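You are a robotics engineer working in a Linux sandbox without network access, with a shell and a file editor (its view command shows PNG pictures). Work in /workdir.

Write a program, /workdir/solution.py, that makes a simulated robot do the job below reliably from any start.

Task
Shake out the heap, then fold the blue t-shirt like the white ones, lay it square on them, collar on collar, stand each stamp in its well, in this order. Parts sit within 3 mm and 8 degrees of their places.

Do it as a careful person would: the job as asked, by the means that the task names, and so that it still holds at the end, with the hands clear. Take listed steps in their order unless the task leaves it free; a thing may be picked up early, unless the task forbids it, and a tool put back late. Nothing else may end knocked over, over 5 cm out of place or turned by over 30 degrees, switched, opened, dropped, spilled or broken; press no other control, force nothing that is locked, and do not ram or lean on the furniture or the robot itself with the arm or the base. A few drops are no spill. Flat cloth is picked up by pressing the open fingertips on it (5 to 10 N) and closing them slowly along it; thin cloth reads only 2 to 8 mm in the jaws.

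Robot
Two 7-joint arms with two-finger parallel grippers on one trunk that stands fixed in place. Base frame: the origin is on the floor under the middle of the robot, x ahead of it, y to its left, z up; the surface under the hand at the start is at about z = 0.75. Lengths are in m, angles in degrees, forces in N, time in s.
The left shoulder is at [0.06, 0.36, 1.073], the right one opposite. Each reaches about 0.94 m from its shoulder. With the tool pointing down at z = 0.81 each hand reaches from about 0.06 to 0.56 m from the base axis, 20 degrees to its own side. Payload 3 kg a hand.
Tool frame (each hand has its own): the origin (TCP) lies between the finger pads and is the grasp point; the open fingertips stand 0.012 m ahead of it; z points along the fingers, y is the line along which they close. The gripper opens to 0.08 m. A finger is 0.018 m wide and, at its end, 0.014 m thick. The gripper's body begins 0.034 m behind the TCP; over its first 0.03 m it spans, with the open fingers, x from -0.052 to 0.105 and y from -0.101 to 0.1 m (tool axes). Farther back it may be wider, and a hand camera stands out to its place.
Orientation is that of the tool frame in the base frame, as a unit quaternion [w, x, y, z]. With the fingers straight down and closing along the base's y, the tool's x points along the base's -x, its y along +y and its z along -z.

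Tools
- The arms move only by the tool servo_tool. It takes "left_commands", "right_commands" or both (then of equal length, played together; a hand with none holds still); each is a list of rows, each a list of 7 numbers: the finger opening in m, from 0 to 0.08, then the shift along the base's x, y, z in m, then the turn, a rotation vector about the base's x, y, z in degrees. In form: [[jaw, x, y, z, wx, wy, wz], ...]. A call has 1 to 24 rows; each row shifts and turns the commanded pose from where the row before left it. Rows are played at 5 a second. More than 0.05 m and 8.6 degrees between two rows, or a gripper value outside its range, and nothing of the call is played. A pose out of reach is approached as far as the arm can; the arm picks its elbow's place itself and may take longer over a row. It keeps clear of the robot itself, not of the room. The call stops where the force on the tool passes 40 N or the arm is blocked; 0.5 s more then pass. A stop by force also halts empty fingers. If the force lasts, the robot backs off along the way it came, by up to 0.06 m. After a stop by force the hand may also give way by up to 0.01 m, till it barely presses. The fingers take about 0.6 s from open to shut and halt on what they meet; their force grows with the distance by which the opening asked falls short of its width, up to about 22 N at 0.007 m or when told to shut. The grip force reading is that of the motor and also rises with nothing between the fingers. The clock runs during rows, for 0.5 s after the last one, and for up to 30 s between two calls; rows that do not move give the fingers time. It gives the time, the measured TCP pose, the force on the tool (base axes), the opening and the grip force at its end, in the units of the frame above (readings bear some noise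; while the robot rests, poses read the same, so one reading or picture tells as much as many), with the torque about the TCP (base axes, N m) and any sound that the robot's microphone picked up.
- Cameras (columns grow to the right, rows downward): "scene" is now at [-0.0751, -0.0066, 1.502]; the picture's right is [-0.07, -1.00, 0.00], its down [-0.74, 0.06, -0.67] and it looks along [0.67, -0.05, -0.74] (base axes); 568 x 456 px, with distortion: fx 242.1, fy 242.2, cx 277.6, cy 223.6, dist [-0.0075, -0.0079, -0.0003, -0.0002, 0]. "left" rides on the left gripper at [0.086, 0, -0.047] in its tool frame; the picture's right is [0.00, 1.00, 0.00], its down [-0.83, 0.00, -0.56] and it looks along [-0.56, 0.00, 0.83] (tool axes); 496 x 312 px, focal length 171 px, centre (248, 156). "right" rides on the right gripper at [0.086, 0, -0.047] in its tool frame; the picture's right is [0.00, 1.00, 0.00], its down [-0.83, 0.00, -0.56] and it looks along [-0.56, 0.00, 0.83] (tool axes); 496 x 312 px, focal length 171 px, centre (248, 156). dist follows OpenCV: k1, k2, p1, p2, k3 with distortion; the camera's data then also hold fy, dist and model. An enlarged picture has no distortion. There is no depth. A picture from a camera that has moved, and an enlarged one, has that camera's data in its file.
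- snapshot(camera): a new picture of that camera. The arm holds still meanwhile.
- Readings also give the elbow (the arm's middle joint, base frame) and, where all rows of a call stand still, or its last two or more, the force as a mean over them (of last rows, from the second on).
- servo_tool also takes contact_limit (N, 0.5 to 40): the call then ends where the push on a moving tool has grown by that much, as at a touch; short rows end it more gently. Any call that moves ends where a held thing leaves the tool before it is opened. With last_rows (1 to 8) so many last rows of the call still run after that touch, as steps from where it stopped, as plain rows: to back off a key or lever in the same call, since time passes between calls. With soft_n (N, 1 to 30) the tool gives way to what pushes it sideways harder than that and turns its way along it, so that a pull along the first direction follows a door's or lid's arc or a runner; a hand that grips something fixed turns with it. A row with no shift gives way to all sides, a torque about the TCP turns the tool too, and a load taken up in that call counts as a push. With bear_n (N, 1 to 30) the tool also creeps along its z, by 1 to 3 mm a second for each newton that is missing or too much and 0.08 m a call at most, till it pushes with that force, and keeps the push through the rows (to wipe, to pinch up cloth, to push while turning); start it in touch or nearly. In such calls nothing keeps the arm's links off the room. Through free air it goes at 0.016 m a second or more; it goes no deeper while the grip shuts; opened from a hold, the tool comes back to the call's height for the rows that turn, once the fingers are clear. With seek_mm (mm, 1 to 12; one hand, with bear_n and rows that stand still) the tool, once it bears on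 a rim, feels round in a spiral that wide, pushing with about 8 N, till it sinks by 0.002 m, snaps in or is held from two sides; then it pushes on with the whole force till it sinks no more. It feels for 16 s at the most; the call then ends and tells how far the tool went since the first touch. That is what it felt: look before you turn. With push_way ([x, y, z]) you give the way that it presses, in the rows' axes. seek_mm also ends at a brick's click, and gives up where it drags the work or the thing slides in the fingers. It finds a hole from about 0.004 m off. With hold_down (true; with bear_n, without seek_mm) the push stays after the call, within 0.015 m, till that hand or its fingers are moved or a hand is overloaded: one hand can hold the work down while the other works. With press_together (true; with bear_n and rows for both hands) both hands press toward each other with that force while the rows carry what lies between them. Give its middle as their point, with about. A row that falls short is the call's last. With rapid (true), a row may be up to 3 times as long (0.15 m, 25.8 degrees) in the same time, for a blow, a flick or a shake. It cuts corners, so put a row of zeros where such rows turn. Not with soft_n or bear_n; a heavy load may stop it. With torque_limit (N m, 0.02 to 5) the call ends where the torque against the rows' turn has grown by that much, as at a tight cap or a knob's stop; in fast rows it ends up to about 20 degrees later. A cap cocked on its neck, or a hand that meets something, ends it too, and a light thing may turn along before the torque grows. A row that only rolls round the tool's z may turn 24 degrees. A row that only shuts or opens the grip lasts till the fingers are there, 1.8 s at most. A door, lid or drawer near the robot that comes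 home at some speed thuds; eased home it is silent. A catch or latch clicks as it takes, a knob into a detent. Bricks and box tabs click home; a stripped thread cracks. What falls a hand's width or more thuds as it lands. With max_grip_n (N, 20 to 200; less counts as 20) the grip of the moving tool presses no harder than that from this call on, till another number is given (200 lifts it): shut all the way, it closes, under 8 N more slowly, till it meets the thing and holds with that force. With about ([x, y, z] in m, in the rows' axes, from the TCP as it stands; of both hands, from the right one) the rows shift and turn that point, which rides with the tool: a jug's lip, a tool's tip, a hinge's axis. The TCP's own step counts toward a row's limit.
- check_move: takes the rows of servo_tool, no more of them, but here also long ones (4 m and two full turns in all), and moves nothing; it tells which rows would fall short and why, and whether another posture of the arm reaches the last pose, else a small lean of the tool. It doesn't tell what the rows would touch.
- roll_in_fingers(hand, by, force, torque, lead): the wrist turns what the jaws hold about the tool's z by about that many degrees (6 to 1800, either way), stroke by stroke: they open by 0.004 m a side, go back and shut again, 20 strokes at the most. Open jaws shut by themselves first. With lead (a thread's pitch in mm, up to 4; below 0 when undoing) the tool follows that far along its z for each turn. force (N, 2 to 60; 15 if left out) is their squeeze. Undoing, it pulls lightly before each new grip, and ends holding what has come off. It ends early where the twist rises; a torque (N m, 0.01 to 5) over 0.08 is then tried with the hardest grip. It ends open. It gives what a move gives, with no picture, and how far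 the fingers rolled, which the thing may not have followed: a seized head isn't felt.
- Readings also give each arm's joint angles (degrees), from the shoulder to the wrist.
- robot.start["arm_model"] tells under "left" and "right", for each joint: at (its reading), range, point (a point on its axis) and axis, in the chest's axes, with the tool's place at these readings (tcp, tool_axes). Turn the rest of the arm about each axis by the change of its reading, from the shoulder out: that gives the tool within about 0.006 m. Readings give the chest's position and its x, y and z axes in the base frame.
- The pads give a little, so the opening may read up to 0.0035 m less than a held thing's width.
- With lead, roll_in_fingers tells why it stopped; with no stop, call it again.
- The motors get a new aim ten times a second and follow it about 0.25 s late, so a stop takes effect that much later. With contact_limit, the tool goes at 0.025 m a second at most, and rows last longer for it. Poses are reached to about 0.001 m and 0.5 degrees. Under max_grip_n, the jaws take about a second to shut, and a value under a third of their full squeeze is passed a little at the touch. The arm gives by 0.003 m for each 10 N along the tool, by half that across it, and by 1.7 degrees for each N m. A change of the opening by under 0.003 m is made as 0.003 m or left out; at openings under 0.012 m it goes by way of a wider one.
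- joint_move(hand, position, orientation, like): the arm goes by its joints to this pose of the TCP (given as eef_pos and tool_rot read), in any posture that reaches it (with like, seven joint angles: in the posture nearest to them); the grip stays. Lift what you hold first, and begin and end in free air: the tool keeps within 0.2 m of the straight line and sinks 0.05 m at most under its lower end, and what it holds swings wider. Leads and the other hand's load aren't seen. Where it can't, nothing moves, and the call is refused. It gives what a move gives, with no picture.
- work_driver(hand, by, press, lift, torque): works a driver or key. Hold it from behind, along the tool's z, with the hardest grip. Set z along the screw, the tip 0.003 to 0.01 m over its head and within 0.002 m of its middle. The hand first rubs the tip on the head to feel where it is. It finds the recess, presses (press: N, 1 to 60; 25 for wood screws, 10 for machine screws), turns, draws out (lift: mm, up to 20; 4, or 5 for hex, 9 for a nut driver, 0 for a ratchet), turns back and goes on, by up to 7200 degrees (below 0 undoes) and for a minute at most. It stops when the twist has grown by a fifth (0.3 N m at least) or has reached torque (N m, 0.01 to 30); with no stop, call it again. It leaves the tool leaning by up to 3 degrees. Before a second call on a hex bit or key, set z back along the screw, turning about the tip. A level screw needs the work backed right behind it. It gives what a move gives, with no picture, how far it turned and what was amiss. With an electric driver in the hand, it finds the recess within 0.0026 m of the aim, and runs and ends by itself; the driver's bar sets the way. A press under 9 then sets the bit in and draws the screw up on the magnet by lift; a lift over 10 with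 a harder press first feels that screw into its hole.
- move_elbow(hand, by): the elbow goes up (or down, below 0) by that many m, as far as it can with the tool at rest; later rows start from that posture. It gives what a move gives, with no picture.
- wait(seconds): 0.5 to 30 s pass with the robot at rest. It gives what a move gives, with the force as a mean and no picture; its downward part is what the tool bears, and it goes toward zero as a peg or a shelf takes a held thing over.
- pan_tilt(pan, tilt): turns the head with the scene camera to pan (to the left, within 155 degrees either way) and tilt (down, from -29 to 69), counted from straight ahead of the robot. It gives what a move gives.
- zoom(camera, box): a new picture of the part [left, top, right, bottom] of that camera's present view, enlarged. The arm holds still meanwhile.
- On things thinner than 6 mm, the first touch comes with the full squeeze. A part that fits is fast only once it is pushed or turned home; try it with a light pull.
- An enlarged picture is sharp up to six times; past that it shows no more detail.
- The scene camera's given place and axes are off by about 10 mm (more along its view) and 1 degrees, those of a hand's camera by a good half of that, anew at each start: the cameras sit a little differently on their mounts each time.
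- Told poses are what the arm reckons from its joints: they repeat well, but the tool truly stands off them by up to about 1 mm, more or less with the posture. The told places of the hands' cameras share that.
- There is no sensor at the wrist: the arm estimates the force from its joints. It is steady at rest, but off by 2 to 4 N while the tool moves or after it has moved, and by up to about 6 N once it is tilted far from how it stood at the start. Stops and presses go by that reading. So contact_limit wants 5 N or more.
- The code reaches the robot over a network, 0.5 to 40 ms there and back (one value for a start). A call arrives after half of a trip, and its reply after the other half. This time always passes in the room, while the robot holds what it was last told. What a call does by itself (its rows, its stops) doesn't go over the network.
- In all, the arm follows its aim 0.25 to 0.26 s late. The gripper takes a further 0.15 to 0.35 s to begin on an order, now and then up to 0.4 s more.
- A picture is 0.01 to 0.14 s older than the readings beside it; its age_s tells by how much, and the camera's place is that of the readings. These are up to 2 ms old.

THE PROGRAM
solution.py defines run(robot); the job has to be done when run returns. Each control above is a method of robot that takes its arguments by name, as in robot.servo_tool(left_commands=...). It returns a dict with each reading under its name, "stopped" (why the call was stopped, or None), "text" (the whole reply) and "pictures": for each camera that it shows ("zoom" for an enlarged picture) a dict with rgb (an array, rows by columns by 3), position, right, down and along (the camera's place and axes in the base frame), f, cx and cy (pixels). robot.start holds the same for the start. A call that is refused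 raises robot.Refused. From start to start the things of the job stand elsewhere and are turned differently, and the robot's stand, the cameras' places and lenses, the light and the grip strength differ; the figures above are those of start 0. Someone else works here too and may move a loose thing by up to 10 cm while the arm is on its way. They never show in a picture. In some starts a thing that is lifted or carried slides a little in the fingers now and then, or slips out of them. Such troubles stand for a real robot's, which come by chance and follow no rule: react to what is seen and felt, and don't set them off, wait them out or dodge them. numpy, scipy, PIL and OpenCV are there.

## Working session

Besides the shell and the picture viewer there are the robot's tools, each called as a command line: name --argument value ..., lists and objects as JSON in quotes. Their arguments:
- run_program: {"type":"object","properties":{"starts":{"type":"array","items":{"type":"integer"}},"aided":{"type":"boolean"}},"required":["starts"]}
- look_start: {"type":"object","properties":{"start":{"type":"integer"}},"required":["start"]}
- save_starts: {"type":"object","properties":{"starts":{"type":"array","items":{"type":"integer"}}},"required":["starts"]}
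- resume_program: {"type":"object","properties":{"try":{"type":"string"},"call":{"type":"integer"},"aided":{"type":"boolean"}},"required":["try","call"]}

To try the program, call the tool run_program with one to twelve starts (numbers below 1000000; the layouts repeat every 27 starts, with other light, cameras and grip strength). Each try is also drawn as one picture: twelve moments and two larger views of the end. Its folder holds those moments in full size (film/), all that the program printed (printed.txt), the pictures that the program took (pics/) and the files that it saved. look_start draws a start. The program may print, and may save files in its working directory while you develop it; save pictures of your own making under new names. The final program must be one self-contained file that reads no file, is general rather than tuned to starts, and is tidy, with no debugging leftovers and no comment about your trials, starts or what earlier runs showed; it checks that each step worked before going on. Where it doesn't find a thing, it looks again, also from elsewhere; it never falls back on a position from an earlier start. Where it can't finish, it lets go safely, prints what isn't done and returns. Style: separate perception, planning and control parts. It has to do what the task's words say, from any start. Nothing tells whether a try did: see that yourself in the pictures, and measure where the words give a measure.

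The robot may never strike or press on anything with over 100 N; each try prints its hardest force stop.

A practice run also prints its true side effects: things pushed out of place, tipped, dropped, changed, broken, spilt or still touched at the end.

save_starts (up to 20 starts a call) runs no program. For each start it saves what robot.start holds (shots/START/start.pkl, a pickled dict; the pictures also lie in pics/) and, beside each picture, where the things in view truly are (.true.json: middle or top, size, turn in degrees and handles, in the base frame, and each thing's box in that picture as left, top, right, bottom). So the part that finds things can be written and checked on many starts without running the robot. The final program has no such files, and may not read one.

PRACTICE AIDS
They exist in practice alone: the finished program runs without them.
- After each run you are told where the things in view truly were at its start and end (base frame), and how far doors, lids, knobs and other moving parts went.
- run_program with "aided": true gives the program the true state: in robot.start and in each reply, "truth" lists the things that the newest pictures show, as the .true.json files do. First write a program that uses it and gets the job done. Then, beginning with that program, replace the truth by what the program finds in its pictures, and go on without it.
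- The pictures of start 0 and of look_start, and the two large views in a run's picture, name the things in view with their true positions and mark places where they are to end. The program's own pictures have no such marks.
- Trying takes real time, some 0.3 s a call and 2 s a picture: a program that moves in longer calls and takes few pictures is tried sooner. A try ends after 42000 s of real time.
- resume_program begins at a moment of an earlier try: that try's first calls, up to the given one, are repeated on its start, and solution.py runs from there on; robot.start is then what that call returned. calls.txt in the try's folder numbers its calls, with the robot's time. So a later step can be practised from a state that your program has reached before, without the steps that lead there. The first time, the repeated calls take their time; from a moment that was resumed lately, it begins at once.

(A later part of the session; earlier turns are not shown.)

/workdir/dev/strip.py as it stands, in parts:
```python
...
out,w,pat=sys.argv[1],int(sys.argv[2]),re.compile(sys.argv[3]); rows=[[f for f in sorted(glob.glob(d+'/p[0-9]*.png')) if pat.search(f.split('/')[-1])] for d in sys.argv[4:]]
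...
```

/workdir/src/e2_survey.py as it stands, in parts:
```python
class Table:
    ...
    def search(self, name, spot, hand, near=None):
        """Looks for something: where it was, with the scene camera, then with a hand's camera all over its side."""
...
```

```bash
cd /workdir; for s in 0 2 5 9 10; do echo "=== $s"; sed -n '/CLEARED/,/Traceback/p' runs/013_start$s/log.txt | grep -v -e press -e elbow | sed -e 's/ q=\[[^]]*\]//g' -e 's/ F=\[[^]]*\]//g' -e 's/the force on the tool changed by as much.*//' | cut -c1-130; done
```

```text
=== 0
79/329 CLEARED
79/329 place [ 0.44  -0.141  0.755] edge 0.3700000000000002
79/329  holding [] l [0.558, 0.229, 0.897] w=0.0801 | r [0.421, -0.58, 1.081] w=0.0801
88/364   tip left [ 0.542 -0.155  0.755] -80 cost 0.3 -10 0 corner 2 at 16
95/524     carried {'l': 0.0032}
95/524  holding ['left'] l [0.541, -0.155, 0.822] w=0.0032 | r [0.419, -0.58, 1.081] w=0.0801
102/684   tip right [ 0.544 -0.187  0.755] 132 cost 0.2 27 0 corner 0 at 23
111/984     carried {'r': 0.0032}
111/984  holding ['left', 'right'] l [0.449, 0.11, 1.01] w=0.0028 | r [0.544, -0.187, 0.822] w=0.0032
116/1320    !! ['left', 'right'] stopped in row 7 (left hand): 
119/1547     hold 0.486 [0.78 0.74 0.9  0.76]
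126/2114   tip right [ 0.504 -0.248  0.755] 46 cost 0.1 -44 0 corner 3 at 22
132/2601     carried {'r': 0.0024}
132/2601  holding ['left', 'right'] l [0.71, 0.103, 0.825] w=0.0028 | r [0.504, -0.248, 0.822] w=0.0024
137/2942    !! ['left', 'right'] stopped in row 5 (left hand): 
141/3138     hold 0.465 [0.78 0.91 0.77 0.73]
151/3398   open [ 0.51  -0.132  0.755] -5 width 0.313 [0.129 0.128]
151/3399     plan 14.8 {'l': (-18, [28, 28, 28, 28, 46, 46, 46]), 'r': (-41, [0, 0, 0, 0, 8, 16, 28])}
151/3400     plan 5.7 {'r': (-3, [0, 0, 0, 8, 28, 46, 40])}
151/3400     plan 0.3 {'r': (19, [0, 0, 0, 0, 8, 16, 22])}
161/3594    !! ['right'] None [array([-0.006, -0.002,  0.018])] right hand out of reach, approached as far as the arm can: row 17 
161/3594     carried {'r': 0.0024}
175/3830     carried {'r': 0.0046}
179/3877   open [ 0.631 -0.144  0.755] -17 width 0.379 [0.149 0.109]
179/3877 Traceback (most recent call last):
=== 2
82/358 CLEARED
82/358 place [ 0.42  -0.19   0.755] edge 0.42000000000000026
82/358  holding [] l [0.623, 0.199, 0.897] w=0.0801 | r [0.419, -0.58, 1.08] w=0.0801
92/393   tip left [ 0.602 -0.149  0.755] -64 cost 0.3 6 0 corner 3 at 12
100/638     carried {'l': 0.0034}
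100/638  holding ['left'] l [0.6, -0.148, 0.823] w=0.0034 | r [0.419, -0.58, 1.08] w=0.0801
107/813   tip right [ 0.604 -0.176  0.755] 107 cost 0.1 17 0 corner 1 at 25
116/1259     carried {'r': 0.0034}
116/1259  holding ['left', 'right'] l [0.499, 0.061, 1.01] w=0.0031 | r [0.603, -0.176, 0.822] w=0.0034
122/2080    !! ['left', 'right'] stopped in row 7 (right hand): 
125/2328     hold 0.441 [0.78 0.46 0.64 0.57]
126/2395     hold 0.441 [0.78 0.43 0.6  0.53]
127/2448     hold 0.441 [0.78 0.44 0.62 0.54]
129/2582  holding ['right'] l [0.531, 0.031, 1.25] w=0.0353 | r [0.53, -0.411, 1.25] w=0.0034
140/3244   tip left [ 0.634 -0.153  0.755] -83 cost 0.0 -13 0 corner 3 at 19
147/3473     carried {'l': 0.0039}
147/3473  holding ['left', 'right'] l [0.634, -0.152, 0.822] w=0.0039 | r [0.499, -0.441, 1.011] w=0.0034
153/3636    !! ['left', 'right'] stopped in row 8 (left hand): 
157/3726     hold 0.498 [0.78 0.45 0.76 0.69]
158/3747     hold 0.498 [0.78 0.43 0.73 0.67]
159/3768     hold 0.498 [0.78 0.45 0.75 0.68]
161/3814  holding ['left'] l [0.53, 0.06, 1.251] w=0.0039 | r [0.53, -0.438, 1.251] w=0.0347
171/4006   tip right [ 0.612 -0.231  0.755] 133 cost 0.2 28 0 corner 1 at 24
177/4121     carried {'r': 0.0034}
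177/4121  holding ['left', 'right'] l [0.499, 0.062, 1.011] w=0.0039 | r [0.611, -0.23, 0.823] w=0.0034
183/4238    !! ['left', 'right'] stopped in row 7 (right hand): 
186/4319     hold 0.489 [0.78 0.39 0.58 0.58]
187/4343     hold 0.489 [0.78 0.38 0.57 0.57]
188/4363     hold 0.489 [0.78 0.42 0.61 0.61]
190/4396  holding ['right'] l [0.53, 0.056, 1.251] w=0.0347 | r [0.53, -0.435, 1.25] w=0.0034
201/4630   tip left [ 0.707 -0.191  0.755] -99 cost 0.8 -29 28 corner 3 at 22
208/4787     carried {'l': 0.0031}
208/4787  holding ['left', 'right'] l [0.708, -0.191, 0.826] w=0.0031 | r [0.499, -0.44, 1.01] w=0.0031
215/4921    !! ['left', 'right'] stopped in row 7 (right hand): 
219/4996     hold 0.508 [0.78 0.6  0.94 0.74]
226/5157   tip right [ 0.552 -0.272  0.755] 43 cost 0.2 -47 0 corner 2 at 22
232/5290     carried {'r': 0.0022}
232/5290  holding ['left', 'right'] l [0.76, 0.065, 0.825] w=0.0031 | r [0.551, -0.272, 0.822] w=0.0022
238/5391    !! ['left', 'right'] stopped in row 6 (left hand): 
241/5453     hold 0.476 [0.78 0.86 0.77 0.73]
251/5564   open [ 0.495 -0.174  0.755] 5 width 0.304 [0.128 0.12 ]
251/5566     plan 6.9 {'l': (-21, [28, 28, 28, 28, 28, 46, 46]), 'r': (-50, [0, 0, 0, 0, 8, 8, 16])}
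265/5801     carried {'l': 0.0034, 'r': 0.002}
274/5882   open [ 0.597 -0.087  0.755] -10 width 0.264 [0.103 0.081]
274/5882 Traceback (most recent call last):
=== 5
93/471 CLEARED
93/471 place [ 0.422 -0.101  0.755] edge 0.42200000000000026
93/471  holding [] l [0.609, 0.326, 0.897] w=0.0795 | r [0.419, -0.579, 1.08] w=0.08
103/500   tip left [ 0.595 -0.047  0.755] -61 cost 0.3 9 0 corner 3 at 5
109/659     carried {'l': 0.0026}
109/659  holding ['left'] l [0.594, -0.046, 0.822] w=0.0026 | r [0.418, -0.579, 1.08] w=0.08
117/936   tip right [ 0.595 -0.097  0.755] 114 cost 0.1 24 0 corner 1 at 23
122/1366     carried {'r': 0.0035}
122/1366  holding ['left', 'right'] l [0.502, 0.15, 1.01] w=0.0026 | r [0.593, -0.096, 0.822] w=0.0035
127/1725    !! ['left', 'right'] stopped in row 7 (left hand): 
130/1985     hold 0.435 [0.78 0.5  0.71 0.65]
131/2046     hold 0.435 [0.78 0.47 0.67 0.61]
132/2106     hold 0.435 [0.78 0.47 0.66 0.6 ]
134/2197  holding ['right'] l [0.532, 0.118, 1.25] w=0.0354 | r [0.532, -0.32, 1.25] w=0.0035
143/2823   tip left [ 0.634 -0.049  0.755] -101 cost 0.1 -31 0 corner 3 at 22
152/3332     carried {'l': 0.0032}
152/3332  holding ['left', 'right'] l [0.634, -0.048, 0.822] w=0.0032 | r [0.502, -0.352, 1.01] w=0.0035
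158/3503    !! ['left', 'right'] stopped in row 7 (right hand): 
161/3593     hold 0.51 [0.78 0.49 0.83 0.7 ]
168/3778   tip right [ 0.594 -0.216  0.755] 54 cost 0.2 -36 8 corner 2 at 21
174/3913     carried {'r': 0.0023}
174/3913  holding ['left', 'right'] l [0.762, 0.154, 0.826] w=0.0032 | r [0.593, -0.216, 0.822] w=0.0023
179/4024    !! ['left', 'right'] stopped in row 6 (right hand): 
182/4100     hold 0.469 [0.78 0.9  0.76 0.72]
191/4239   open [ 0.469 -0.081  0.755] -9 width 0.312 [0.126 0.106]
191/4241     plan 8.5 {'l': (-19, [28, 28, 28, 28, 28, 46, 46]), 'r': (-190, [28, 28, 28, 16, 8, 0, 0])}
207/4535     carried {'l': 0.0032, 'r': 0.0026}
220/4628   open [ 0.536 -0.075  0.755] -7 width 0.266 [0.059 0.066]
220/4628 Traceback (most recent call last):
=== 9
132/522 CLEARED
132/522 place [ 0.42  -0.23   0.755] edge 0.42000000000000026
132/522  holding [] l [0.468, 0.168, 0.896] w=0.08 | r [0.419, -0.58, 1.08] w=0.08
142/548   tip left [ 0.593 -0.201  0.755] -79 cost 0.3 -9 0 corner 2 at 12
149/659     carried {'l': 0.0026}
149/659  holding ['left'] l [0.594, -0.2, 0.822] w=0.0026 | r [0.42, -0.579, 1.08] w=0.08
157/910   tip right [ 0.601 -0.282  0.755] 127 cost 0.2 22 0 corner 0 at 24
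163/1335     carried {'r': 0.0019}
163/1335  holding ['left', 'right'] l [0.5, 0.02, 1.009] w=0.0026 | r [0.6, -0.282, 0.822] w=0.0019
169/1757    !! ['left', 'right'] stopped in row 9 (left hand): 
172/2021     hold 0.512 [0.78 0.53 0.89 0.72]
181/2655   tip right [ 0.593 -0.337  0.755] 56 cost 0.2 -34 8 corner 3 at 21
187/3119     carried {'r': 0.0022}
187/3119  holding ['left', 'right'] l [0.76, 0.026, 0.825] w=0.0026 | r [0.591, -0.337, 0.823] w=0.0022
192/3342    !! ['left', 'right'] stopped in row 6 (left hand): 
195/3440     hold 0.482 [0.78 0.84 0.76 0.73]
205/3617   open [ 0.492 -0.21   0.755] 4 width 0.311 [0.124 0.137]
205/3619     plan 11.4 {'l': (-17, [28, 28, 28, 28, 40, 46, 46]), 'r': (-33, [0, 0, 0, 0, 0, 16, 28])}
219/3896    !! ['left', 'right'] None [array([-0.015, -0.006,  0.04 ]), array([-0.007,  0.008,  0.021])] left hand out of reach, a
219/3896     carried {'l': 0.0035, 'r': 0.0038}
227/3975   open [ 0.59  -0.211  0.755] 0 width 0.307 [0.1   0.069]
227/3977     plan 37.7 {'l': (-24, [40, 46, 46, 46, 46, 46, 46]), 'r': (13, [28, 28, 34, 46, 46, 46, 46])}
227/3977     plan 12.7 {'r': (6, [16, 16, 22, 40, 46, 46, 46])}
227/3977     plan 7.8 {'r': (-2, [28, 28, 34, 46, 46, 46, 46])}
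239/4192    !! ['right'] None [array([-0.05 , -0.017,  0.051])] right hand out of reach, approached as far as the arm can: row 7 (
239/4192     carried {'r': 0.0035}
248/4381    !! ['right'] None [array([-0.019,  0.005,  0.026])] right hand out of reach, approached as far as the arm can: row 7 (
248/4381     carried {'r': 0.0048}
253/4428   open [ 0.65  -0.237  0.755] 2 width 0.307 [0.059 0.065]
253/4430     plan 79.4 {'l': (-35, [40, 46, 46, 46, 46, 46, 46]), 'r': (9, [40, 46, 46, 46, 46, 46, 46])}
253/4430     plan 31.8 {'r': (10, [40, 46, 46, 46, 46, 46, 46])}
253/4430 or side in lack if lack[side] > 0.02])
    ~~~~~~~~~^^^^^^^^^^^^^^^^^^^^^^^^^^^^^^^^^^^^^^^^^^^^^^^^^^^^^^^^^^^^^^^^^^^^^^^^^^^^^^^^^^^^^^^^^^^^^^^^^^^^^^^^^^^^^^^^^
  File "solution.py", line 1521, in fold
    for plan in share_out(grips, self.arms.pose, self.obstacles()):
                ~~~~~~~~~^^^^^^^^^^^^^^^^^^^^^^^^^^^^^^^^^^^^^^^^^
  File "solution.py", line 964, in share_out
    return [plan for grip in grips for plan in share_out([grip], present, obstacles)]
                                               ~~~~~~~~~^^^^^^^^^^^^^^^^^^^^^^^^^^^^
  File "solution.py", line 966, in share_out
    raise Trouble("the shirt lies out of reach")
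<run_path>.Trouble: the shirt lies out of reach

261/4460   holder [0.6945 0.0758 0.7777] [ 0.1 -0.4  0.1] 0.92
264/4471   inspect red [0.5493 0.2246 0.7497] 0 0.97 p59 true err [-1.8 -0.6 -0.8] tilt 0
264/4475   take red grasp [0. 0. 0.] put [-1.  0.  0.] [0.719 0.132 0.819]
266/4481     over 0.98 [-0.4 -0.3  0. ]
272/4504     carried 0.833 0.0198 25.8
272/4505     in hand 0.87 [-0.44  0.13 -2.01] [-6.2  0.  -0.9]
272/4506     holder 0.93 [-0.39  0.04 -1.01] [ 0.1  0.1 -0.2]
274/4518     in hand 0.9 [0.04 0.05 0.37] [ 0.   0.2 -0.4]
274/4519     holder 0.88 [-0.43  0.06 -1.34] [-0.   0.1 -0.2]
276/4528     depth 8.6 [1.1 0.5 1.2]
280/4545   holder [0.6946 0.0761 0.7771] [ 0.2 -0.5  0.1] 0.99
280/4545     seated? red 0.94 [ -0.3  -0.3 -10.1] 0
283/4558   inspect green [0.6881 0.2258 0.7497] 0 0.99 p68 true err [-2.  -0.3 -0.8] tilt 0
283/4560   take green grasp [0. 0. 0.] put [-30.   0.   0.] [0.719 0.076 0.818]
285/4566     over 0.99 [-0.1 -0.3  0.5]
292/4592     carried 0.872 0.0195 25.6
292/4593     in hand 0.73 [-1.22 -3.75  1.27] [1.3 3.1 1.3]
292/4595     holder 0.85 [-0.37  0.04 -0.34] [-0.   0.3 -0.3]
294/4605     in hand 0.87 [ 1.72  1.35 -2.14] [-3.4 -1.6 -1.5]
294/4606     holder 0.84 [-0.36 -0.16 -0.12] [-0.1  0.2 -0.2]
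297/4620     depth 8.7 [ 0.3 -0.2  0.6]
301/4639   holder [0.6947 0.0759 0.7774] [ 0.1 -0.5  0. ] 0.98
301/4639     seated? green 0.86 [ -0.    0.  -10.3] 0
301/4639     seated? red 0.91 [ -0.4  -0.1 -10. ] 1
304/4651   inspect orange [0.5439 0.0741 0.759 ] 1 0.91 p77 true err [-6.4 -1.   0.5] tilt 0
304/4654   take orange grasp [-30.   0.   1.] put [-40.   0.   0.] [0.715 0.02  0.819]
307/4659     over 0.97 [-0.6 -0.7  0.1]
312/4681     carried 0.833 0.0198 24.1
312/4682     in hand 0.9 [-0.46  0.39 -1.45] [-5.5  0.5  0.8]
312/4683     holder 0.68 [ 3.2  -2.9   1.86] [-0.5  0.2  0. ]
314/4694     in hand 0.96 [0.1  0.55 0.12] [0.1 1.1 0.1]
314/4695     holder 0.65 [ 3.52 -4.29  2.23] [-0.4  0.1 -0. ]
317/4710    !! [] stopped in row 7 (left hand): 
317/4710     depth 2.9 [0.7 0.5 0.9]
318/4717     in hand 0.98 [ 0.09 -0.47  0.58] [ 0.1 -0.5 -0.4]
318/4718     holder 0.72 [ 0.01 -0.01 -0.62] [-0.2 -0.1 -0.3]
322/4736     depth 9.3 [1.4 0.3 0. ]
327/4755   holder [0.6946 0.0757 0.7772] [ 0.1 -0.5  0. ] 0.99
327/4755     seated? green 0.89 [ -0.    0.  -10.3] 0
327/4755     seated? orange 0.83 [  0.9  -0.1 -10.3] 0
327/4755     seated? red 0.92 [ -0.4   0.3 -10.2] 1
330/4767   inspect purple [0.621  0.226  0.7504] 0 0.95 p88 true err [-2.1 -0.1 -0.1] tilt 0
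330/4770   take purple grasp [-15.   0.   0.] put [-14.   0.   0.] [0.669 0.105 0.818]
333/4777     over 0.97 [-0.8  0.2 -1.2]
338/4800     carried 0.832 0.0195 25.4
338/4801     in hand 0.91 [-0.47  0.21  0.11] [ 1.8  0.9 -0.1]
338/4802     holder 0.97 [-0.2   0.08 -0.29] [-0.   0.3 -0. ]
340/4812     in hand 0.97 [-0.25  0.18 -0.09] [-0.1  0.1 -0.2]
340/4813     holder 0.97 [ 0.04  0.05 -0.04] [-0.1  0.4  0.1]
342/4823     depth 8.6 [-0.2  0.8  1.1]
347/4841   holder [0.6948 0.0758 0.7769] [ 0.2 -0.1  0. ] 0.99
347/4841     seated? green 0.89 [  0.2   0.1 -10.4] 0
347/4841     seated? orange 0.9 [  0.5  -0.5 -10.4] 0
347/4841     seated? purple 0.89 [ -0.3  -0.1 -10.4] 1
347/4841     seated? red 0.95 [ -0.5   0.1 -10.3] 0
350/4852   inspect yellow [0.5707 0.1441 0.7587] 0 0.98 p97 true err [-1.4 -0.1  0.2] tilt 0
350/4855   take yellow grasp [-15.   0.   0.] put [-8.  0.  0.] [0.669 0.047 0.818]
353/4860     over 1.0 [-0.7 -0.4  0.1]
357/4880     carried 0.832 0.0195 26.6
357/4881     in hand 0.95 [-0.56  0.09 -0.24] [-0.2  0.6 -0.8]
357/4882     holder 0.99 [0.12 0.24 0.35] [-0.4 -0.1  0. ]
358/4888     in hand 0.97 [ 0.19 -0.22  0.32] [ 0.1  0.3 -0.2]
358/4889     holder 0.96 [0.28 0.25 0.28] [-0.4 -0.1  0.1]
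361/4900     depth 9.5 [-1.   0.2  1.1]
365/4916   holder [0.6947 0.0755 0.7775] [ 0.2 -1.   0. ] 0.96
365/4916     seated? green 0.89 [  0.1   0.2 -11.1] 1
365/4916     seated? orange 0.86 [  0.4  -0.7 -11.5] 1
365/4916     seated? purple 0.88 [ -0.3  -0.2 -10.2] 2
365/4916     seated? red 0.93 [ -0.4   0.1 -10.8] 1
365/4916     seated? yellow 0.9 [ -0.6   0.4 -10.5] 1
367/4922 END {'red', 'purple', 'green', 'orange', 'yellow'}
=== 10
82/347 CLEARED
82/348 place [ 0.434 -0.09   0.755] edge 0.42400000000000027
82/348  holding [] l [0.604, 0.352, 0.897] w=0.0801 | r [0.421, -0.58, 1.08] w=0.0801
91/382   tip left [ 0.59  -0.057  0.755] -80 cost 0.3 -10 0 corner 2 at 18
98/533     carried {'l': 0.0024}
98/533  holding ['left'] l [0.59, -0.056, 0.823] w=0.0024 | r [0.422, -0.58, 1.08] w=0.0801
105/694   tip right [ 0.652 -0.15   0.755] 110 cost 0.1 20 0 corner 0 at 19
112/862     carried {'r': 0.002}
112/862  holding ['left', 'right'] l [0.505, 0.161, 1.011] w=0.0024 | r [0.653, -0.15, 0.821] w=0.002
117/1263    !! ['left', 'right'] stopped in row 7 (left hand): 
121/1488     hold 0.509 [0.78 0.58 0.93 0.73]
128/2053   tip right [ 0.556 -0.16   0.755] 45 cost 0.2 -45 0 corner 3 at 21
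134/2505     carried {'r': 0.0027}
134/2505  holding ['left', 'right'] l [0.764, 0.165, 0.825] w=0.0024 | r [0.556, -0.161, 0.822] w=0.0027
139/2916    !! ['left', 'right'] stopped in row 6 (left hand): 
142/3133     hold 0.471 [0.78 0.78 0.77 0.74]
152/3396   open [ 0.517 -0.078  0.755] 6 width 0.309 [0.129 0.152]
152/3398     plan 4.8 {'l': (-23, [0, 0, 0, 8, 22, 34, 46]), 'r': (21, [28, 28, 28, 28, 28, 34, 46])}
166/3755     carried {'l': 0.0032, 'r': 0.0026}
172/3825   open [ 0.674 -0.131  0.755] 11 width 0.287 [0.133 0.169]
172/3827     plan 83.1 {'l': (297, [40, 46, 40, 40, 40, 40, 40]), 'r': (44, [40, 46, 46, 46, 46, 40, 40])}
172/3827     plan 22.3 {'l': (-33, [28, 28, 46, 46, 46, 46, 46])}
172/3827     plan 34.1 {'r': (29, [40, 46, 46, 46, 46, 46, 46])}
172/3827 or side in lack if lack[side] > 0.02])
    ~~~~~~~~~^^^^^^^^^^^^^^^^^^^^^^^^^^^^^^^^^^^^^^^^^^^^^^^^^^^^^^^^^^^^^^^^^^^^^^^^^^^^^^^^^^^^^^^^^^^^^^^^^^^^^^^^^^^^^^^^^
  File "solution.py", line 1521, in fold
    for plan in share_out(grips, self.arms.pose, self.obstacles()):
                ~~~~~~~~~^^^^^^^^^^^^^^^^^^^^^^^^^^^^^^^^^^^^^^^^^
  File "solution.py", line 964, in share_out
    return [plan for grip in grips for plan in share_out([grip], present, obstacles)]
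                                               ~~~~~~~~~^^^^^^^^^^^^^^^^^^^^^^^^^^^^
  File "solution.py", line 966, in share_out
    raise Trouble("the shirt lies out of reach")
<run_path>.Trouble: the shirt lies out of reach

181/3849   holder [0.6979 0.2258 0.777 ] [-0.   0.2  0. ] 0.94
183/3859   inspect red [0.6979 0.3945 0.7505] 0 0.97 p48 true err [ 1.8  0.3 -0. ] tilt 0
183/3864   take red grasp [0. 0. 0.] put [ 4. -0. -0.] [0.723 0.282 0.818]
186/3868     over 0.98 [-0.1 -0.2 -0.3]
191/3880     carried 0.832 0.0194 25.9
191/3881     in hand 0.83 [ 0.12  0.75 -0.1 ] [-1.8  0.  -2.7]
191/3882     holder 0.87 [0.23 0.09 0.41] [ 0.1 -0.3 -0.2]
192/3886     in hand 0.84 [-0.19 -0.4  -0.29] [ 0.3 -0.1 -4.1]
192/3887     holder 0.85 [0.18 0.17 0.45] [ 0.1 -0.3 -0.3]
195/3897     depth 8.8 [ 0.2 -0.6 -0.2]
200/3914   holder [0.6983 0.2259 0.7774] [-0.   0.3 -0. ] 0.93
200/3914     seated? red 0.95 [  0.1   0.8 -10.4] 1
203/3925   inspect green [0.462  0.2381 0.7552] 23 0.99 p57 true err [ 2.3 -0.3 -0.2] tilt 22
203/3928   take green grasp [-29.   6.   8.] put [-20. -15.  -0.] [0.724 0.226 0.818]
205/3932     over 0.99 [-0.4 -0.4  0.7]
211/3956     carried 0.862 0.0196 24.7
211/3956     in hand 0.78 [-0.02  0.95 -2.14] [-4.   1.5  1.4]
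211/3958     holder 0.94 [-0.11 -0.17 -0.16] [ 0.1 -0.4 -0.3]
212/3964     in hand 0.83 [-0.03  0.02  0.16] [ 0.2 -0.   0.1]
212/3966     holder 0.84 [ 0.13  0.1  -0.14] [-0.3 -0.7  0. ]
216/3983     depth 9.5 [ 1.4 -0.7 -1.2]
221/3997   holder [0.6982 0.2257 0.7776] [ 0.2  0.3 -0.1] 0.91
221/3997     seated? green 0.87 [ -0.1   0.6 -10.9] 0
221/3997     seated? red 0.92 [ -0.1   1.1 -10.8] 1
223/4008   inspect orange [0.5129 0.2263 0.7598] 1 0.97 p66 true err [-2.   2.1  1.3] tilt 0
223/4009   take orange grasp [-15.  -0.   0.] put [10. -0.  0.] [0.719 0.17  0.818]
226/4014     over 0.94 [ 0.2 -0.2 -0.5]
231/4032     carried 0.832 0.0194 26.1
231/4033     in hand 0.85 [0.79 0.46 0.03] [-1.9 -0.5 -0.1]
231/4034     holder 0.92 [-0.11  0.49 -0.55] [-0.2 -0.2 -0.2]
232/4039     in hand 0.82 [0.09 0.12 0.2 ] [-0.2  0.5 -0.1]
232/4040     holder 0.9 [-0.07  0.35 -0.51] [-0.2 -0.3 -0.2]
234/4049     depth 9.2 [ 1.4 -0.6 -1.3]
239/4064   holder [0.698  0.2259 0.7778] [-0.1 -0.6 -0.1] 0.96
239/4064     seated? green 0.91 [ -0.    0.6 -11.3] 1
239/4065     seated? orange 0.83 [ -0.1   0.7 -11.5] 1
239/4065     seated? red 0.91 [  0.    0.8 -11.4] 1
241/4075   inspect purple [0.6251 0.375  0.7504] 1 0.96 p75 true err [ 2.2 -0.3 -0.1] tilt 0
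241/4078   take purple grasp [15.  0.  1.] put [45.  0. -0.] [0.672 0.255 0.819]
243/4084     over 0.95 [-0.8  0.2 -0.6]
249/4100     carried 0.833 0.0194 25.3
249/4101     in hand 0.83 [-0.43  1.69  0.2 ] [-1.   0.7  0.6]
249/4102     holder 0.9 [-0.11  0.65  0.14] [ 0.3 -0.4  0. ]
251/4111     in hand 0.84 [ 0.11  0.01 -0.04] [ 0.  -0.  -0.1]
251/4112     holder 0.85 [ 0.12  0.89 -0.18] [ 0.2 -0.   0. ]
254/4124     depth 8.3 [-0.3 -1.1 -0.8]
258/4138   holder [0.698  0.2261 0.7777] [-0.1 -0.3 -0.1] 0.97
258/4138     seated? green 0.86 [ -0.1   0.6 -10.4] 1
258/4138     seated? orange 0.81 [ -0.2   0.6 -11.1] 1
258/4138     seated? purple 0.8 [ -0.3   0.1 -10.1] 1
258/4138     seated? red 0.97 [  0.1   0.4 -10.3] 0
261/4148   inspect yellow [0.597  0.2869 0.7599] 0 0.97 p84 true err [ 2.  -0.2  1.4] tilt 0
261/4150   take yellow grasp [45.  0.  0.] put [126.  -0.  -0.] [0.672 0.197 0.819]
263/4157     over 1.0 [ 0.2  0.5 -0.3]
268/4179     carried 0.833 0.0194 25.8
268/4180     in hand 0.86 [-2.02  0.8   0.33] [ 1.6  1.  -2. ]
268/4181     holder 0.98 [-0.59  0.22  0.11] [ 0.  -0.1 -0.1]
270/4190     in hand 0.88 [0.52 0.04 0.13] [ 0.2 -0.   0.4]
270/4191     holder 0.94 [-0.55  0.48  0.22] [ 0.   0.  -0.1]
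273/4199     depth 9.4 [-0.1 -0.5 -0.6]
277/4219   holder [0.6981 0.2264 0.7776] [-0.  -0.4 -0.2] 1.0
277/4219     seated? green 0.82 [ -0.9   0.7 -10.5] 2
277/4219     seated? orange 0.74 [ -0.2  -0.4 -10.7] 1
277/4219     seated? purple 0.92 [ -0.1   0.5 -10.4] 1
277/4219     seated? red 0.93 [ -0.2   0.6 -10.1] 1
277/4219     seated? yellow 0.88 [ -0.8   0.4 -10.2] 1
280/4227 END {'green', 'yellow', 'orange', 'purple', 'red'}
```

```bash
cd /workdir; cat dev/m.py; cat dev/strip.py; python dev/m.py v/a.png 3 1 runs/013_start25/p03[4-9]*.png runs/013_start25/p04[0-2]*.png
```

```text
import sys
from PIL import Image, ImageDraw
# usage: m.py out cols scale files...
out,cols,sc=sys.argv[1],int(sys.argv[2]),float(sys.argv[3]); fs=sys.argv[4:]
ims=[Image.open(f).convert('RGB') for f in fs]
ims=[i.resize((int(i.width*sc),int(i.height*sc)),Image.LANCZOS) for i in ims]
w=max(i.width for i in ims); h=max(i.height for i in ims)
M=Image.new('RGB',(w*cols,h*((len(ims)+cols-1)//cols)))
for k,(i,f) in enumerate(zip(ims,fs)):
    p=f.split('/'); ImageDraw.Draw(i).text((3,3),(p[1] if len(p)>2 else '')+' '+p[-1],fill=(255,0,0)); M.paste(i,((k%cols)*w,(k//cols)*h))
M.save(out)
import sys,glob,re
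from PIL import Image, ImageDraw
# usage: strip.py out width regex run_dirs...   one row per run
out,w,pat=sys.argv[1],int(sys.argv[2]),re.compile(sys.argv[3]); rows=[[f for f in sorted(glob.glob(d+'/p[0-9]*.png')) if pat.search(f.split('/')[-1])] for d in sys.argv[4:]]
h=max(int(w*Image.open(f).height/Image.open(f).width) for r in rows for f in r); M=Image.new('RGB',(w*max(map(len,rows)),h*len(rows)))
for j,r in enumerate(rows):
    for i,f in enumerate(r):
        im=Image.open(f).convert('RGB'); im=im.resize((w,int(w*im.height/im.width)),Image.LANCZOS); p=f.split('/')
        ImageDraw.Draw(im).text((2,2),p[-2].split('start')[-1]+' '+p[-1][1:-4],fill=(255,0,0)); M.paste(im,(i*w,j*h))
M.save(out)
```

View /workdir/v/a.png

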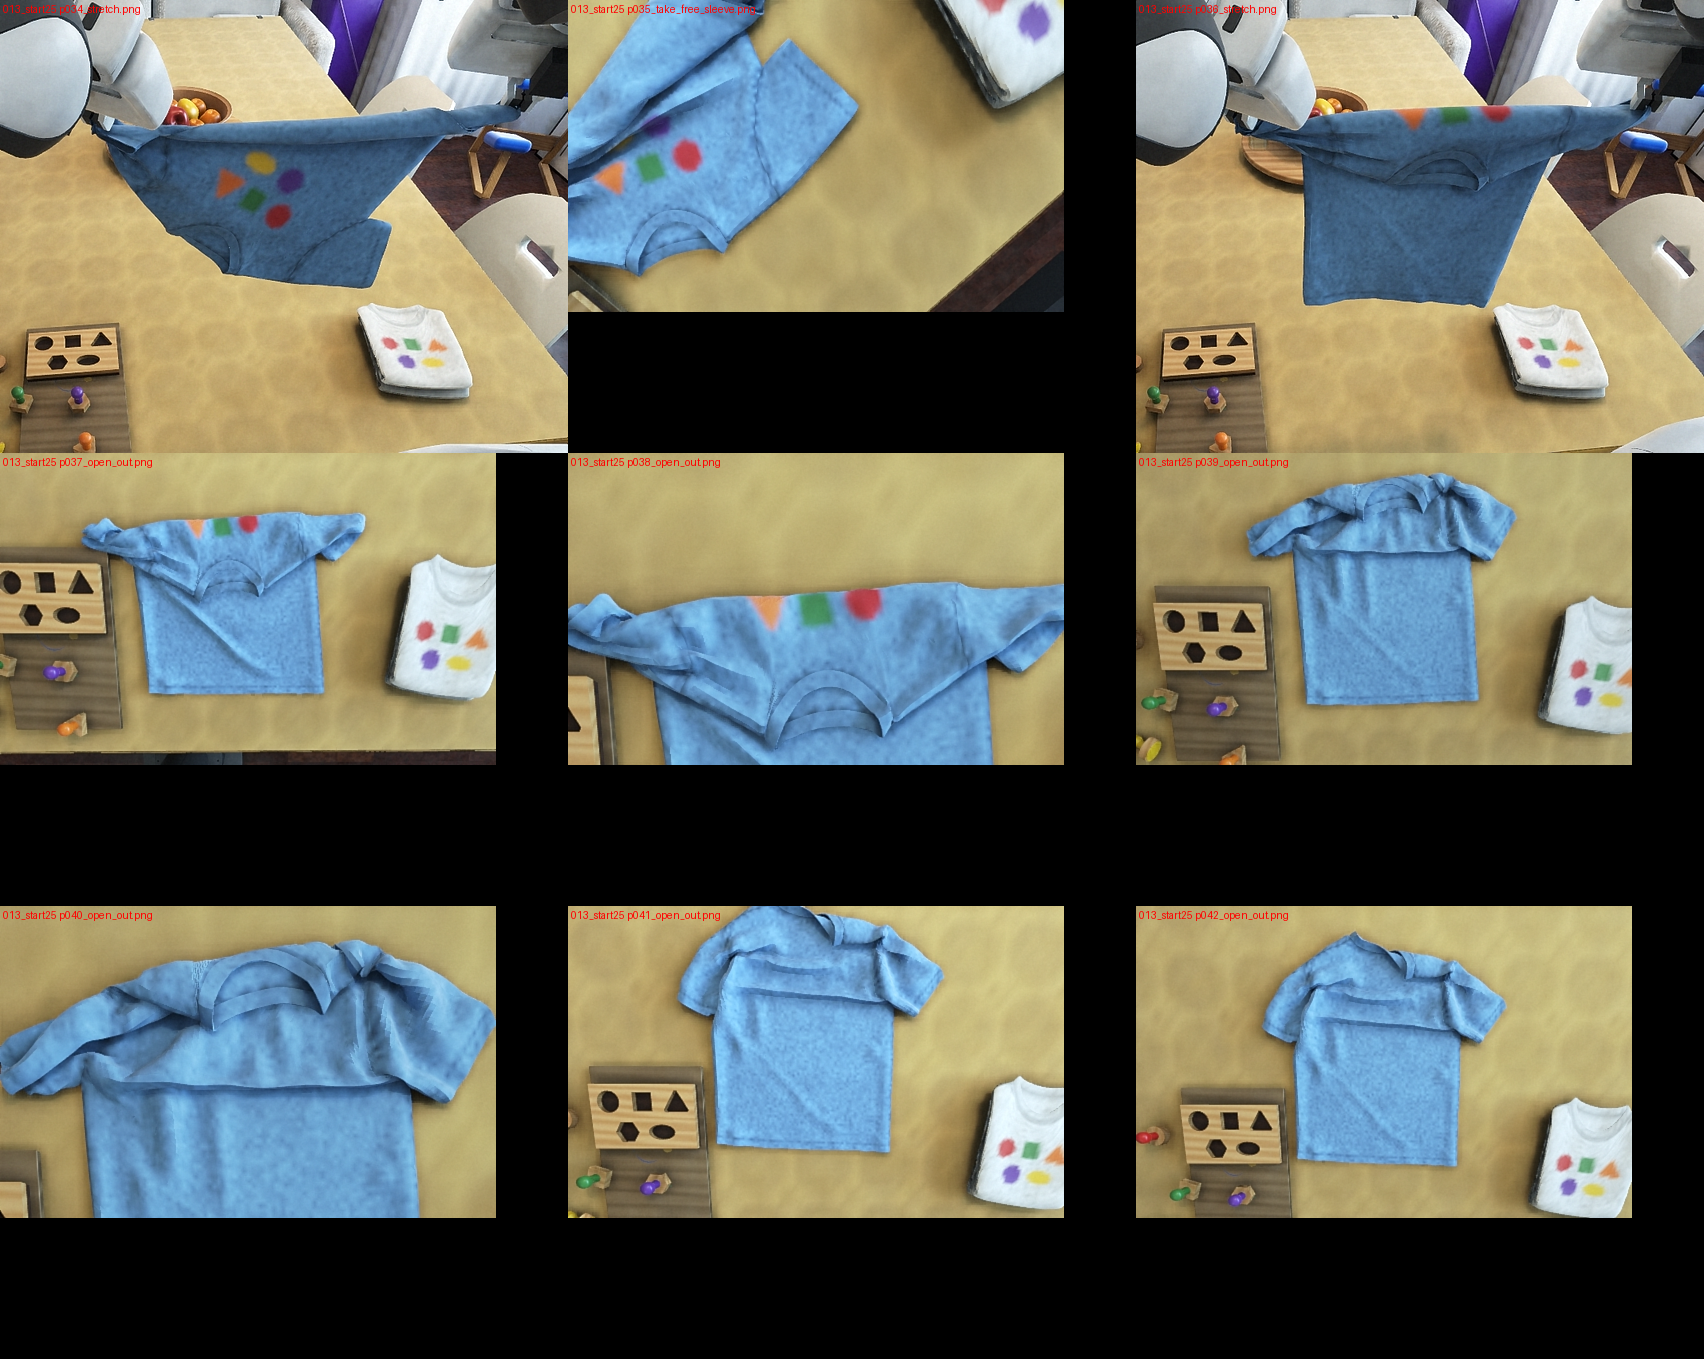

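```bash
cd /workdir
cat > dev/lg.py <<'E'
import sys,re
# usage: lg.py RUN sid... [+regex to also drop]
run=sys.argv[1]; drop='press|elbow|holding'; 
for a in sys.argv[2:]:
    if a.startswith('+'): drop+='|'+a[1:]
for s in sys.argv[2:]:
    if s.startswith('+'): continue
    print('==',s); on='CLEARED' not in open(f'runs/{run}_start{s}/log.txt').read(); out=[]
    for l in open(f'runs/{run}_start{s}/log.txt'):
        if 'CLEARED' in l: on=True; continue
        if re.search(r'\d+/\d+   holder ',l): on=False
        if not on or re.search(drop,l): continue
        if not re.match(r'\d+/\d+',l):
            if re.search('Trouble:|Error|Late',l): out.append(l.strip()[-60:])
            continue
        if 'force on the tool changed' in l or 'Traceback' in l: continue
        l=re.sub(r' [qF]=\[[^]]*\]','',l); l=re.sub(r'^(\d+)/\d+ +',r'\1 ',l); l=re.sub(r"[',]",'',l); l=re.sub(r' +',' ',l).replace('0.','.').replace(' .755]',']').replace('[ ','[')
        out.append(l.strip()[:110])
    print(' | '.join(out))
E
python dev/lg.py 013 14 15 16 20 21 24 +plan
python dev/strip.py v/a.png 240 'stretch' runs/013_start{2,5,14,20,21,24,15}; python -c "
from PIL import Image; print(Image.open('v/a.png').size)"
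```

```text
== 14
86 place [.468 -.171] edge .4680000000000003 | 98 tip left [.643 -.155] -76 cost .7 -6 0 corner 2 at 16 | 107 carried {l: .0022} | 115 tip right [.648 -.24] 129 cost .2 24 0 corner 0 at 25 | 120 carried {r: .0022} | 129 hold .473 [.78 .49 .67 .63] | 130 hold .472 [.78 .48 .65 .62] | 131 hold .472 [.78 .47 .64 .61] | 144 tip left [.762 -.133] -128 cost 1.3 -43 34 corner 2 at 97 | 154 carried {l: .007} | 163 hold .47 [.78 .34 .52 .5 ] | 164 hold .47 [.78 .35 .54 .51] | 165 hold .47 [.78 .37 .56 .54] | 178 tip right [.644 -.204] 104 cost .0 14 0 corner 0 at 22 | 183 carried {r: .0036} | 192 hold .442 [.78 .31 .47 .45] | 193 hold .442 [.78 .35 .51 .49] | 194 hold .442 [.78 .35 .51 .49] | 207 tip left [.638 -.109] -96 cost .0 -26 0 corner 2 at 82 | 217 carried {l: .0034} | 226 hold .46 [.78 .13 .17 .17] | 227 hold .46 [.78 .24 .32 .32] | 228 hold .46 [.78 .25 .33 .33] | 241 tip right [.636 -.197] 123 cost .1 33 0 corner 0 at 18 | 250 carried {r: .0031} | 259 hold .433 [.78 .28 .38 .38] | 260 hold .433 [.78 .27 .37 .37] | 261 hold .433 [.78 .28 .38 .38] | 274 tip left [.682 -.109] -112 cost .1 -42 0 corner 2 at 88 | 279 carried {l: .0032} | 288 hold .481 [.78 .38 .57 .51] | 289 hold .481 [.78 .38 .6 .51] | 290 hold .481 [.78 .42 .63 .55] | 304 tip right [.678 -.2] 103 cost .0 13 0 corner 0 at 17 | 306 ile "solution.py" line 1556 in take_tip | if time.time()-T0>LIMIT[0]: raise Late() | <run_path>.Late
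== 15
81 place [.382 -.1] edge .3220000000000002 | 91 tip left [.595 -.209] 88 cost .5 158 0 corner 2 at 9 | 104 carried {l: .0037} | 113 tip right [.611 -.113] 95 cost .0 5 0 corner 3 at 15 | 122 carried {r: .0065} | 130 hold .46 [.78 .88 .75 .75] | 138 open [.431 -.118] 0 width .317 [.117 .132] | 153 carried {l: .0018 r: .0032} | 163 open [.687 -.321] 71 width .227 [.066 .152] | <run_path>.Trouble: the shirt did not come to lie open
== 16
87 place [.468 -.064] edge .4680000000000003 | 98 tip left [.639 -.007] -76 cost .4 -6 0 corner 2 at 19 | 108 carried {l: .0027} | 116 tip right [.648 -.109] 115 cost .1 25 0 corner 0 at 25 | 121 carried {r: .0016} | 130 hold .494 [.78 .71 .9 .74] | 137 tip right [.563 -.132] 40 cost .2 -50 0 corner 3 at 18 | 143 carried {r: .0026} | 151 hold .469 [.78 .92 .77 .74] | 161 open [.535 -.04] 4 width .31 [.124 .135] | 175 carried {l: .003 r: .0033} | 184 open [.601 -.059] 8 width .306 [.053 .051] | 192 !! [left] None [array([-.001 .001 .024])] left hand out of reach approached as far as the arm can: row 11  | 192 on.py" line 1510 in carry | <run_path>.Trouble: a hand could not follow its path
== 20
72 place [.472 -.089] edge .4720000000000003 | 83 tip left [.642 -.055] -75 cost .3 -5 0 corner 2 at 16 | 89 carried {l: .0022} | 98 tip right [.737 -.149] 111 cost .1 21 0 corner 0 at 22 | 104 carried {r: .0022} | 114 hold .496 [.78 .59 .92 .73] | 121 tip right [.571 -.179] 39 cost .2 -51 0 corner 3 at 22 | 126 carried {r: .0025} | 135 hold .482 [.78 .73 .78 .74] | 136 hold .482 [.78 .69 .77 .73] | 138 hold .482 [.78 .67 .76 .73] | 148 tip left [.725 -.055] -108 cost .2 -38 8 corner 1 at 21 | 158 carried {l: .004} | 167 hold .483 [.78 .24 .37 .37] | 168 hold .483 [.78 .2 .32 .31] | 169 hold .483 [.78 .22 .34 .34] | 180 tip right [.698 -.101] 124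 cost .1 34 0 corner 3 at 21 | 187 carried {r: .003} | 196 hold .483 [.78 .22 .33 .33] | 197 hold .483 [.78 .21 .33 .33] | 198 hold .483 [.78 .21 .32 .32] | 209 tip left [.743 -.041] -121 cost .3 -36 8 corner 1 at 20 | 215 carried {l: .003} | 225 hold .52 [.78 .52 .7 .9 ] | 232 tip left [.612 .001] -53 cost .1 17 0 corner 2 at 24 | 242 carried {l: .0027} | 251 hold .48 [.78 .75 .76 .76] | 252 hold .48 [.78 .7 .75 .76] | 253 hold .48 [.78 .69 .75 .75] | 264 tip right [.771 -.084] 134 cost .2 29 0 corner 0 at 23 | 274 carried {r: .002} | 274 ard) | if time.time()-T0>LIMIT[0]: raise Late() | <run_path>.Late
== 21
99 place [.32 -.208] edge .27000000000000013 | 106 tip right [.549 -.313] 119 cost .2 14 0 corner 3 at 3 | 112 carried {r: .0031} | 124 tip left [.461 -.097] -51 cost .3 19 0 corner 3 at 47 | 130 carried {l: .006} | 139 tip right [.569 -.102] 126 cost .7 36 22 corner 1 at 23 | 148 carried {r: .006} | 156 hold .373 [.78 .69 .66 .51] | 157 hold .373 [.78 .68 .66 .52] | 158 hold .373 [.78 .68 .66 .52] | 170 tip left [.61 -.187] -116 cost .1 -46 0 corner 3 at 99 | 177 carried {l: .0032} | 186 hold .489 [.78 .42 .67 .67] | 188 hold .489 [.78 .44 .71 .7 ] | 189 hold .489 [.78 .46 .73 .72] | 201 tip right [.559 -.276] 88 cost .0 -2 0 corner 1 at 22 | 210 carried {r: .0034} | 219 hold .489 [.78 .36 .61 .61] | 220 hold .489 [.78 .43 .69 .67] | 222 hold .489 [.78 .42 .69 .68] | 234 tip left [.575 -.141] -97 cost .0 -27 0 corner 3 at 18 | 240 carried {l: .0029} | 250 hold .516 [.78 .54 .89 .75] | 257 tip right [.516 -.312] 49 cost .0 -41 0 corner 2 at 22 | 262 carried {r: .0022} | 272 hold .484 [.78 .87 .75 .72] | 275 ~~~^^^^^^^^^^^^^ | if time.time()-T0>LIMIT[0]: raise Late() | <run_path>.Late
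== 24
89 place [.372 -.241] edge .3720000000000002 | 100 tip left [.547 -.196] -61 cost .1 9 0 corner 3 at 7 | 110 carried {l: .0067} | 118 tip right [.529 -.235] 99 cost .0 9 0 corner 1 at 19 | 124 carried {r: .0036} | 128 !! [left right] stopped in row 6 (left hand): the held thing left the tool; the commanded pose is now the  | 132 hold .444 [.78 .09 .04 .11] | 133 hold .444 [.78 .09 .05 .12] | 134 hold .444 [.78 .09 .05 .11] | 146 tip left [.603 -.188] -110 cost .1 -40 0 corner 3 at 21 | 152 carried {l: .0026} | 162 hold .515 [.78 .42 .78 .72] | 163 hold .515 [.78 .37 .72 .7 ] | 164 hold .515 [.78 .37 .72 .7 ] | 177 tip right [.548 -.314] 127 cost .2 22 0 corner 1 at 15 | 186 carried {r: .0053} | 195 hold .496 [.78 .43 .65 .64] | 196 hold .496 [.78 .39 .6 .6 ] | 197 hold .496 [.78 .41 .62 .62] | 211 tip left [.666 -.241] -106 cost .9 -36 28 corner 3 at 23 | 218 carried {l: .0034} | 228 hold .499 [.78 .67 .93 .75] | 235 tip right [.483 -.324] 39 cost .1 -51 0 corner 2 at 23 | 241 carried {r: .0024} | 250 hold .479 [.78 .85 .77 .72] | 260 open [.442 -.229] -7 width .309 [.145 .122] | 273 carried {r: .0038} | 283 carried {r: .0} | 288 open [.656 -.301] 41 width .221 [.15 .246] | <run_path>.Trouble: the shirt did not come to lie open
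(4320, 1337)
```

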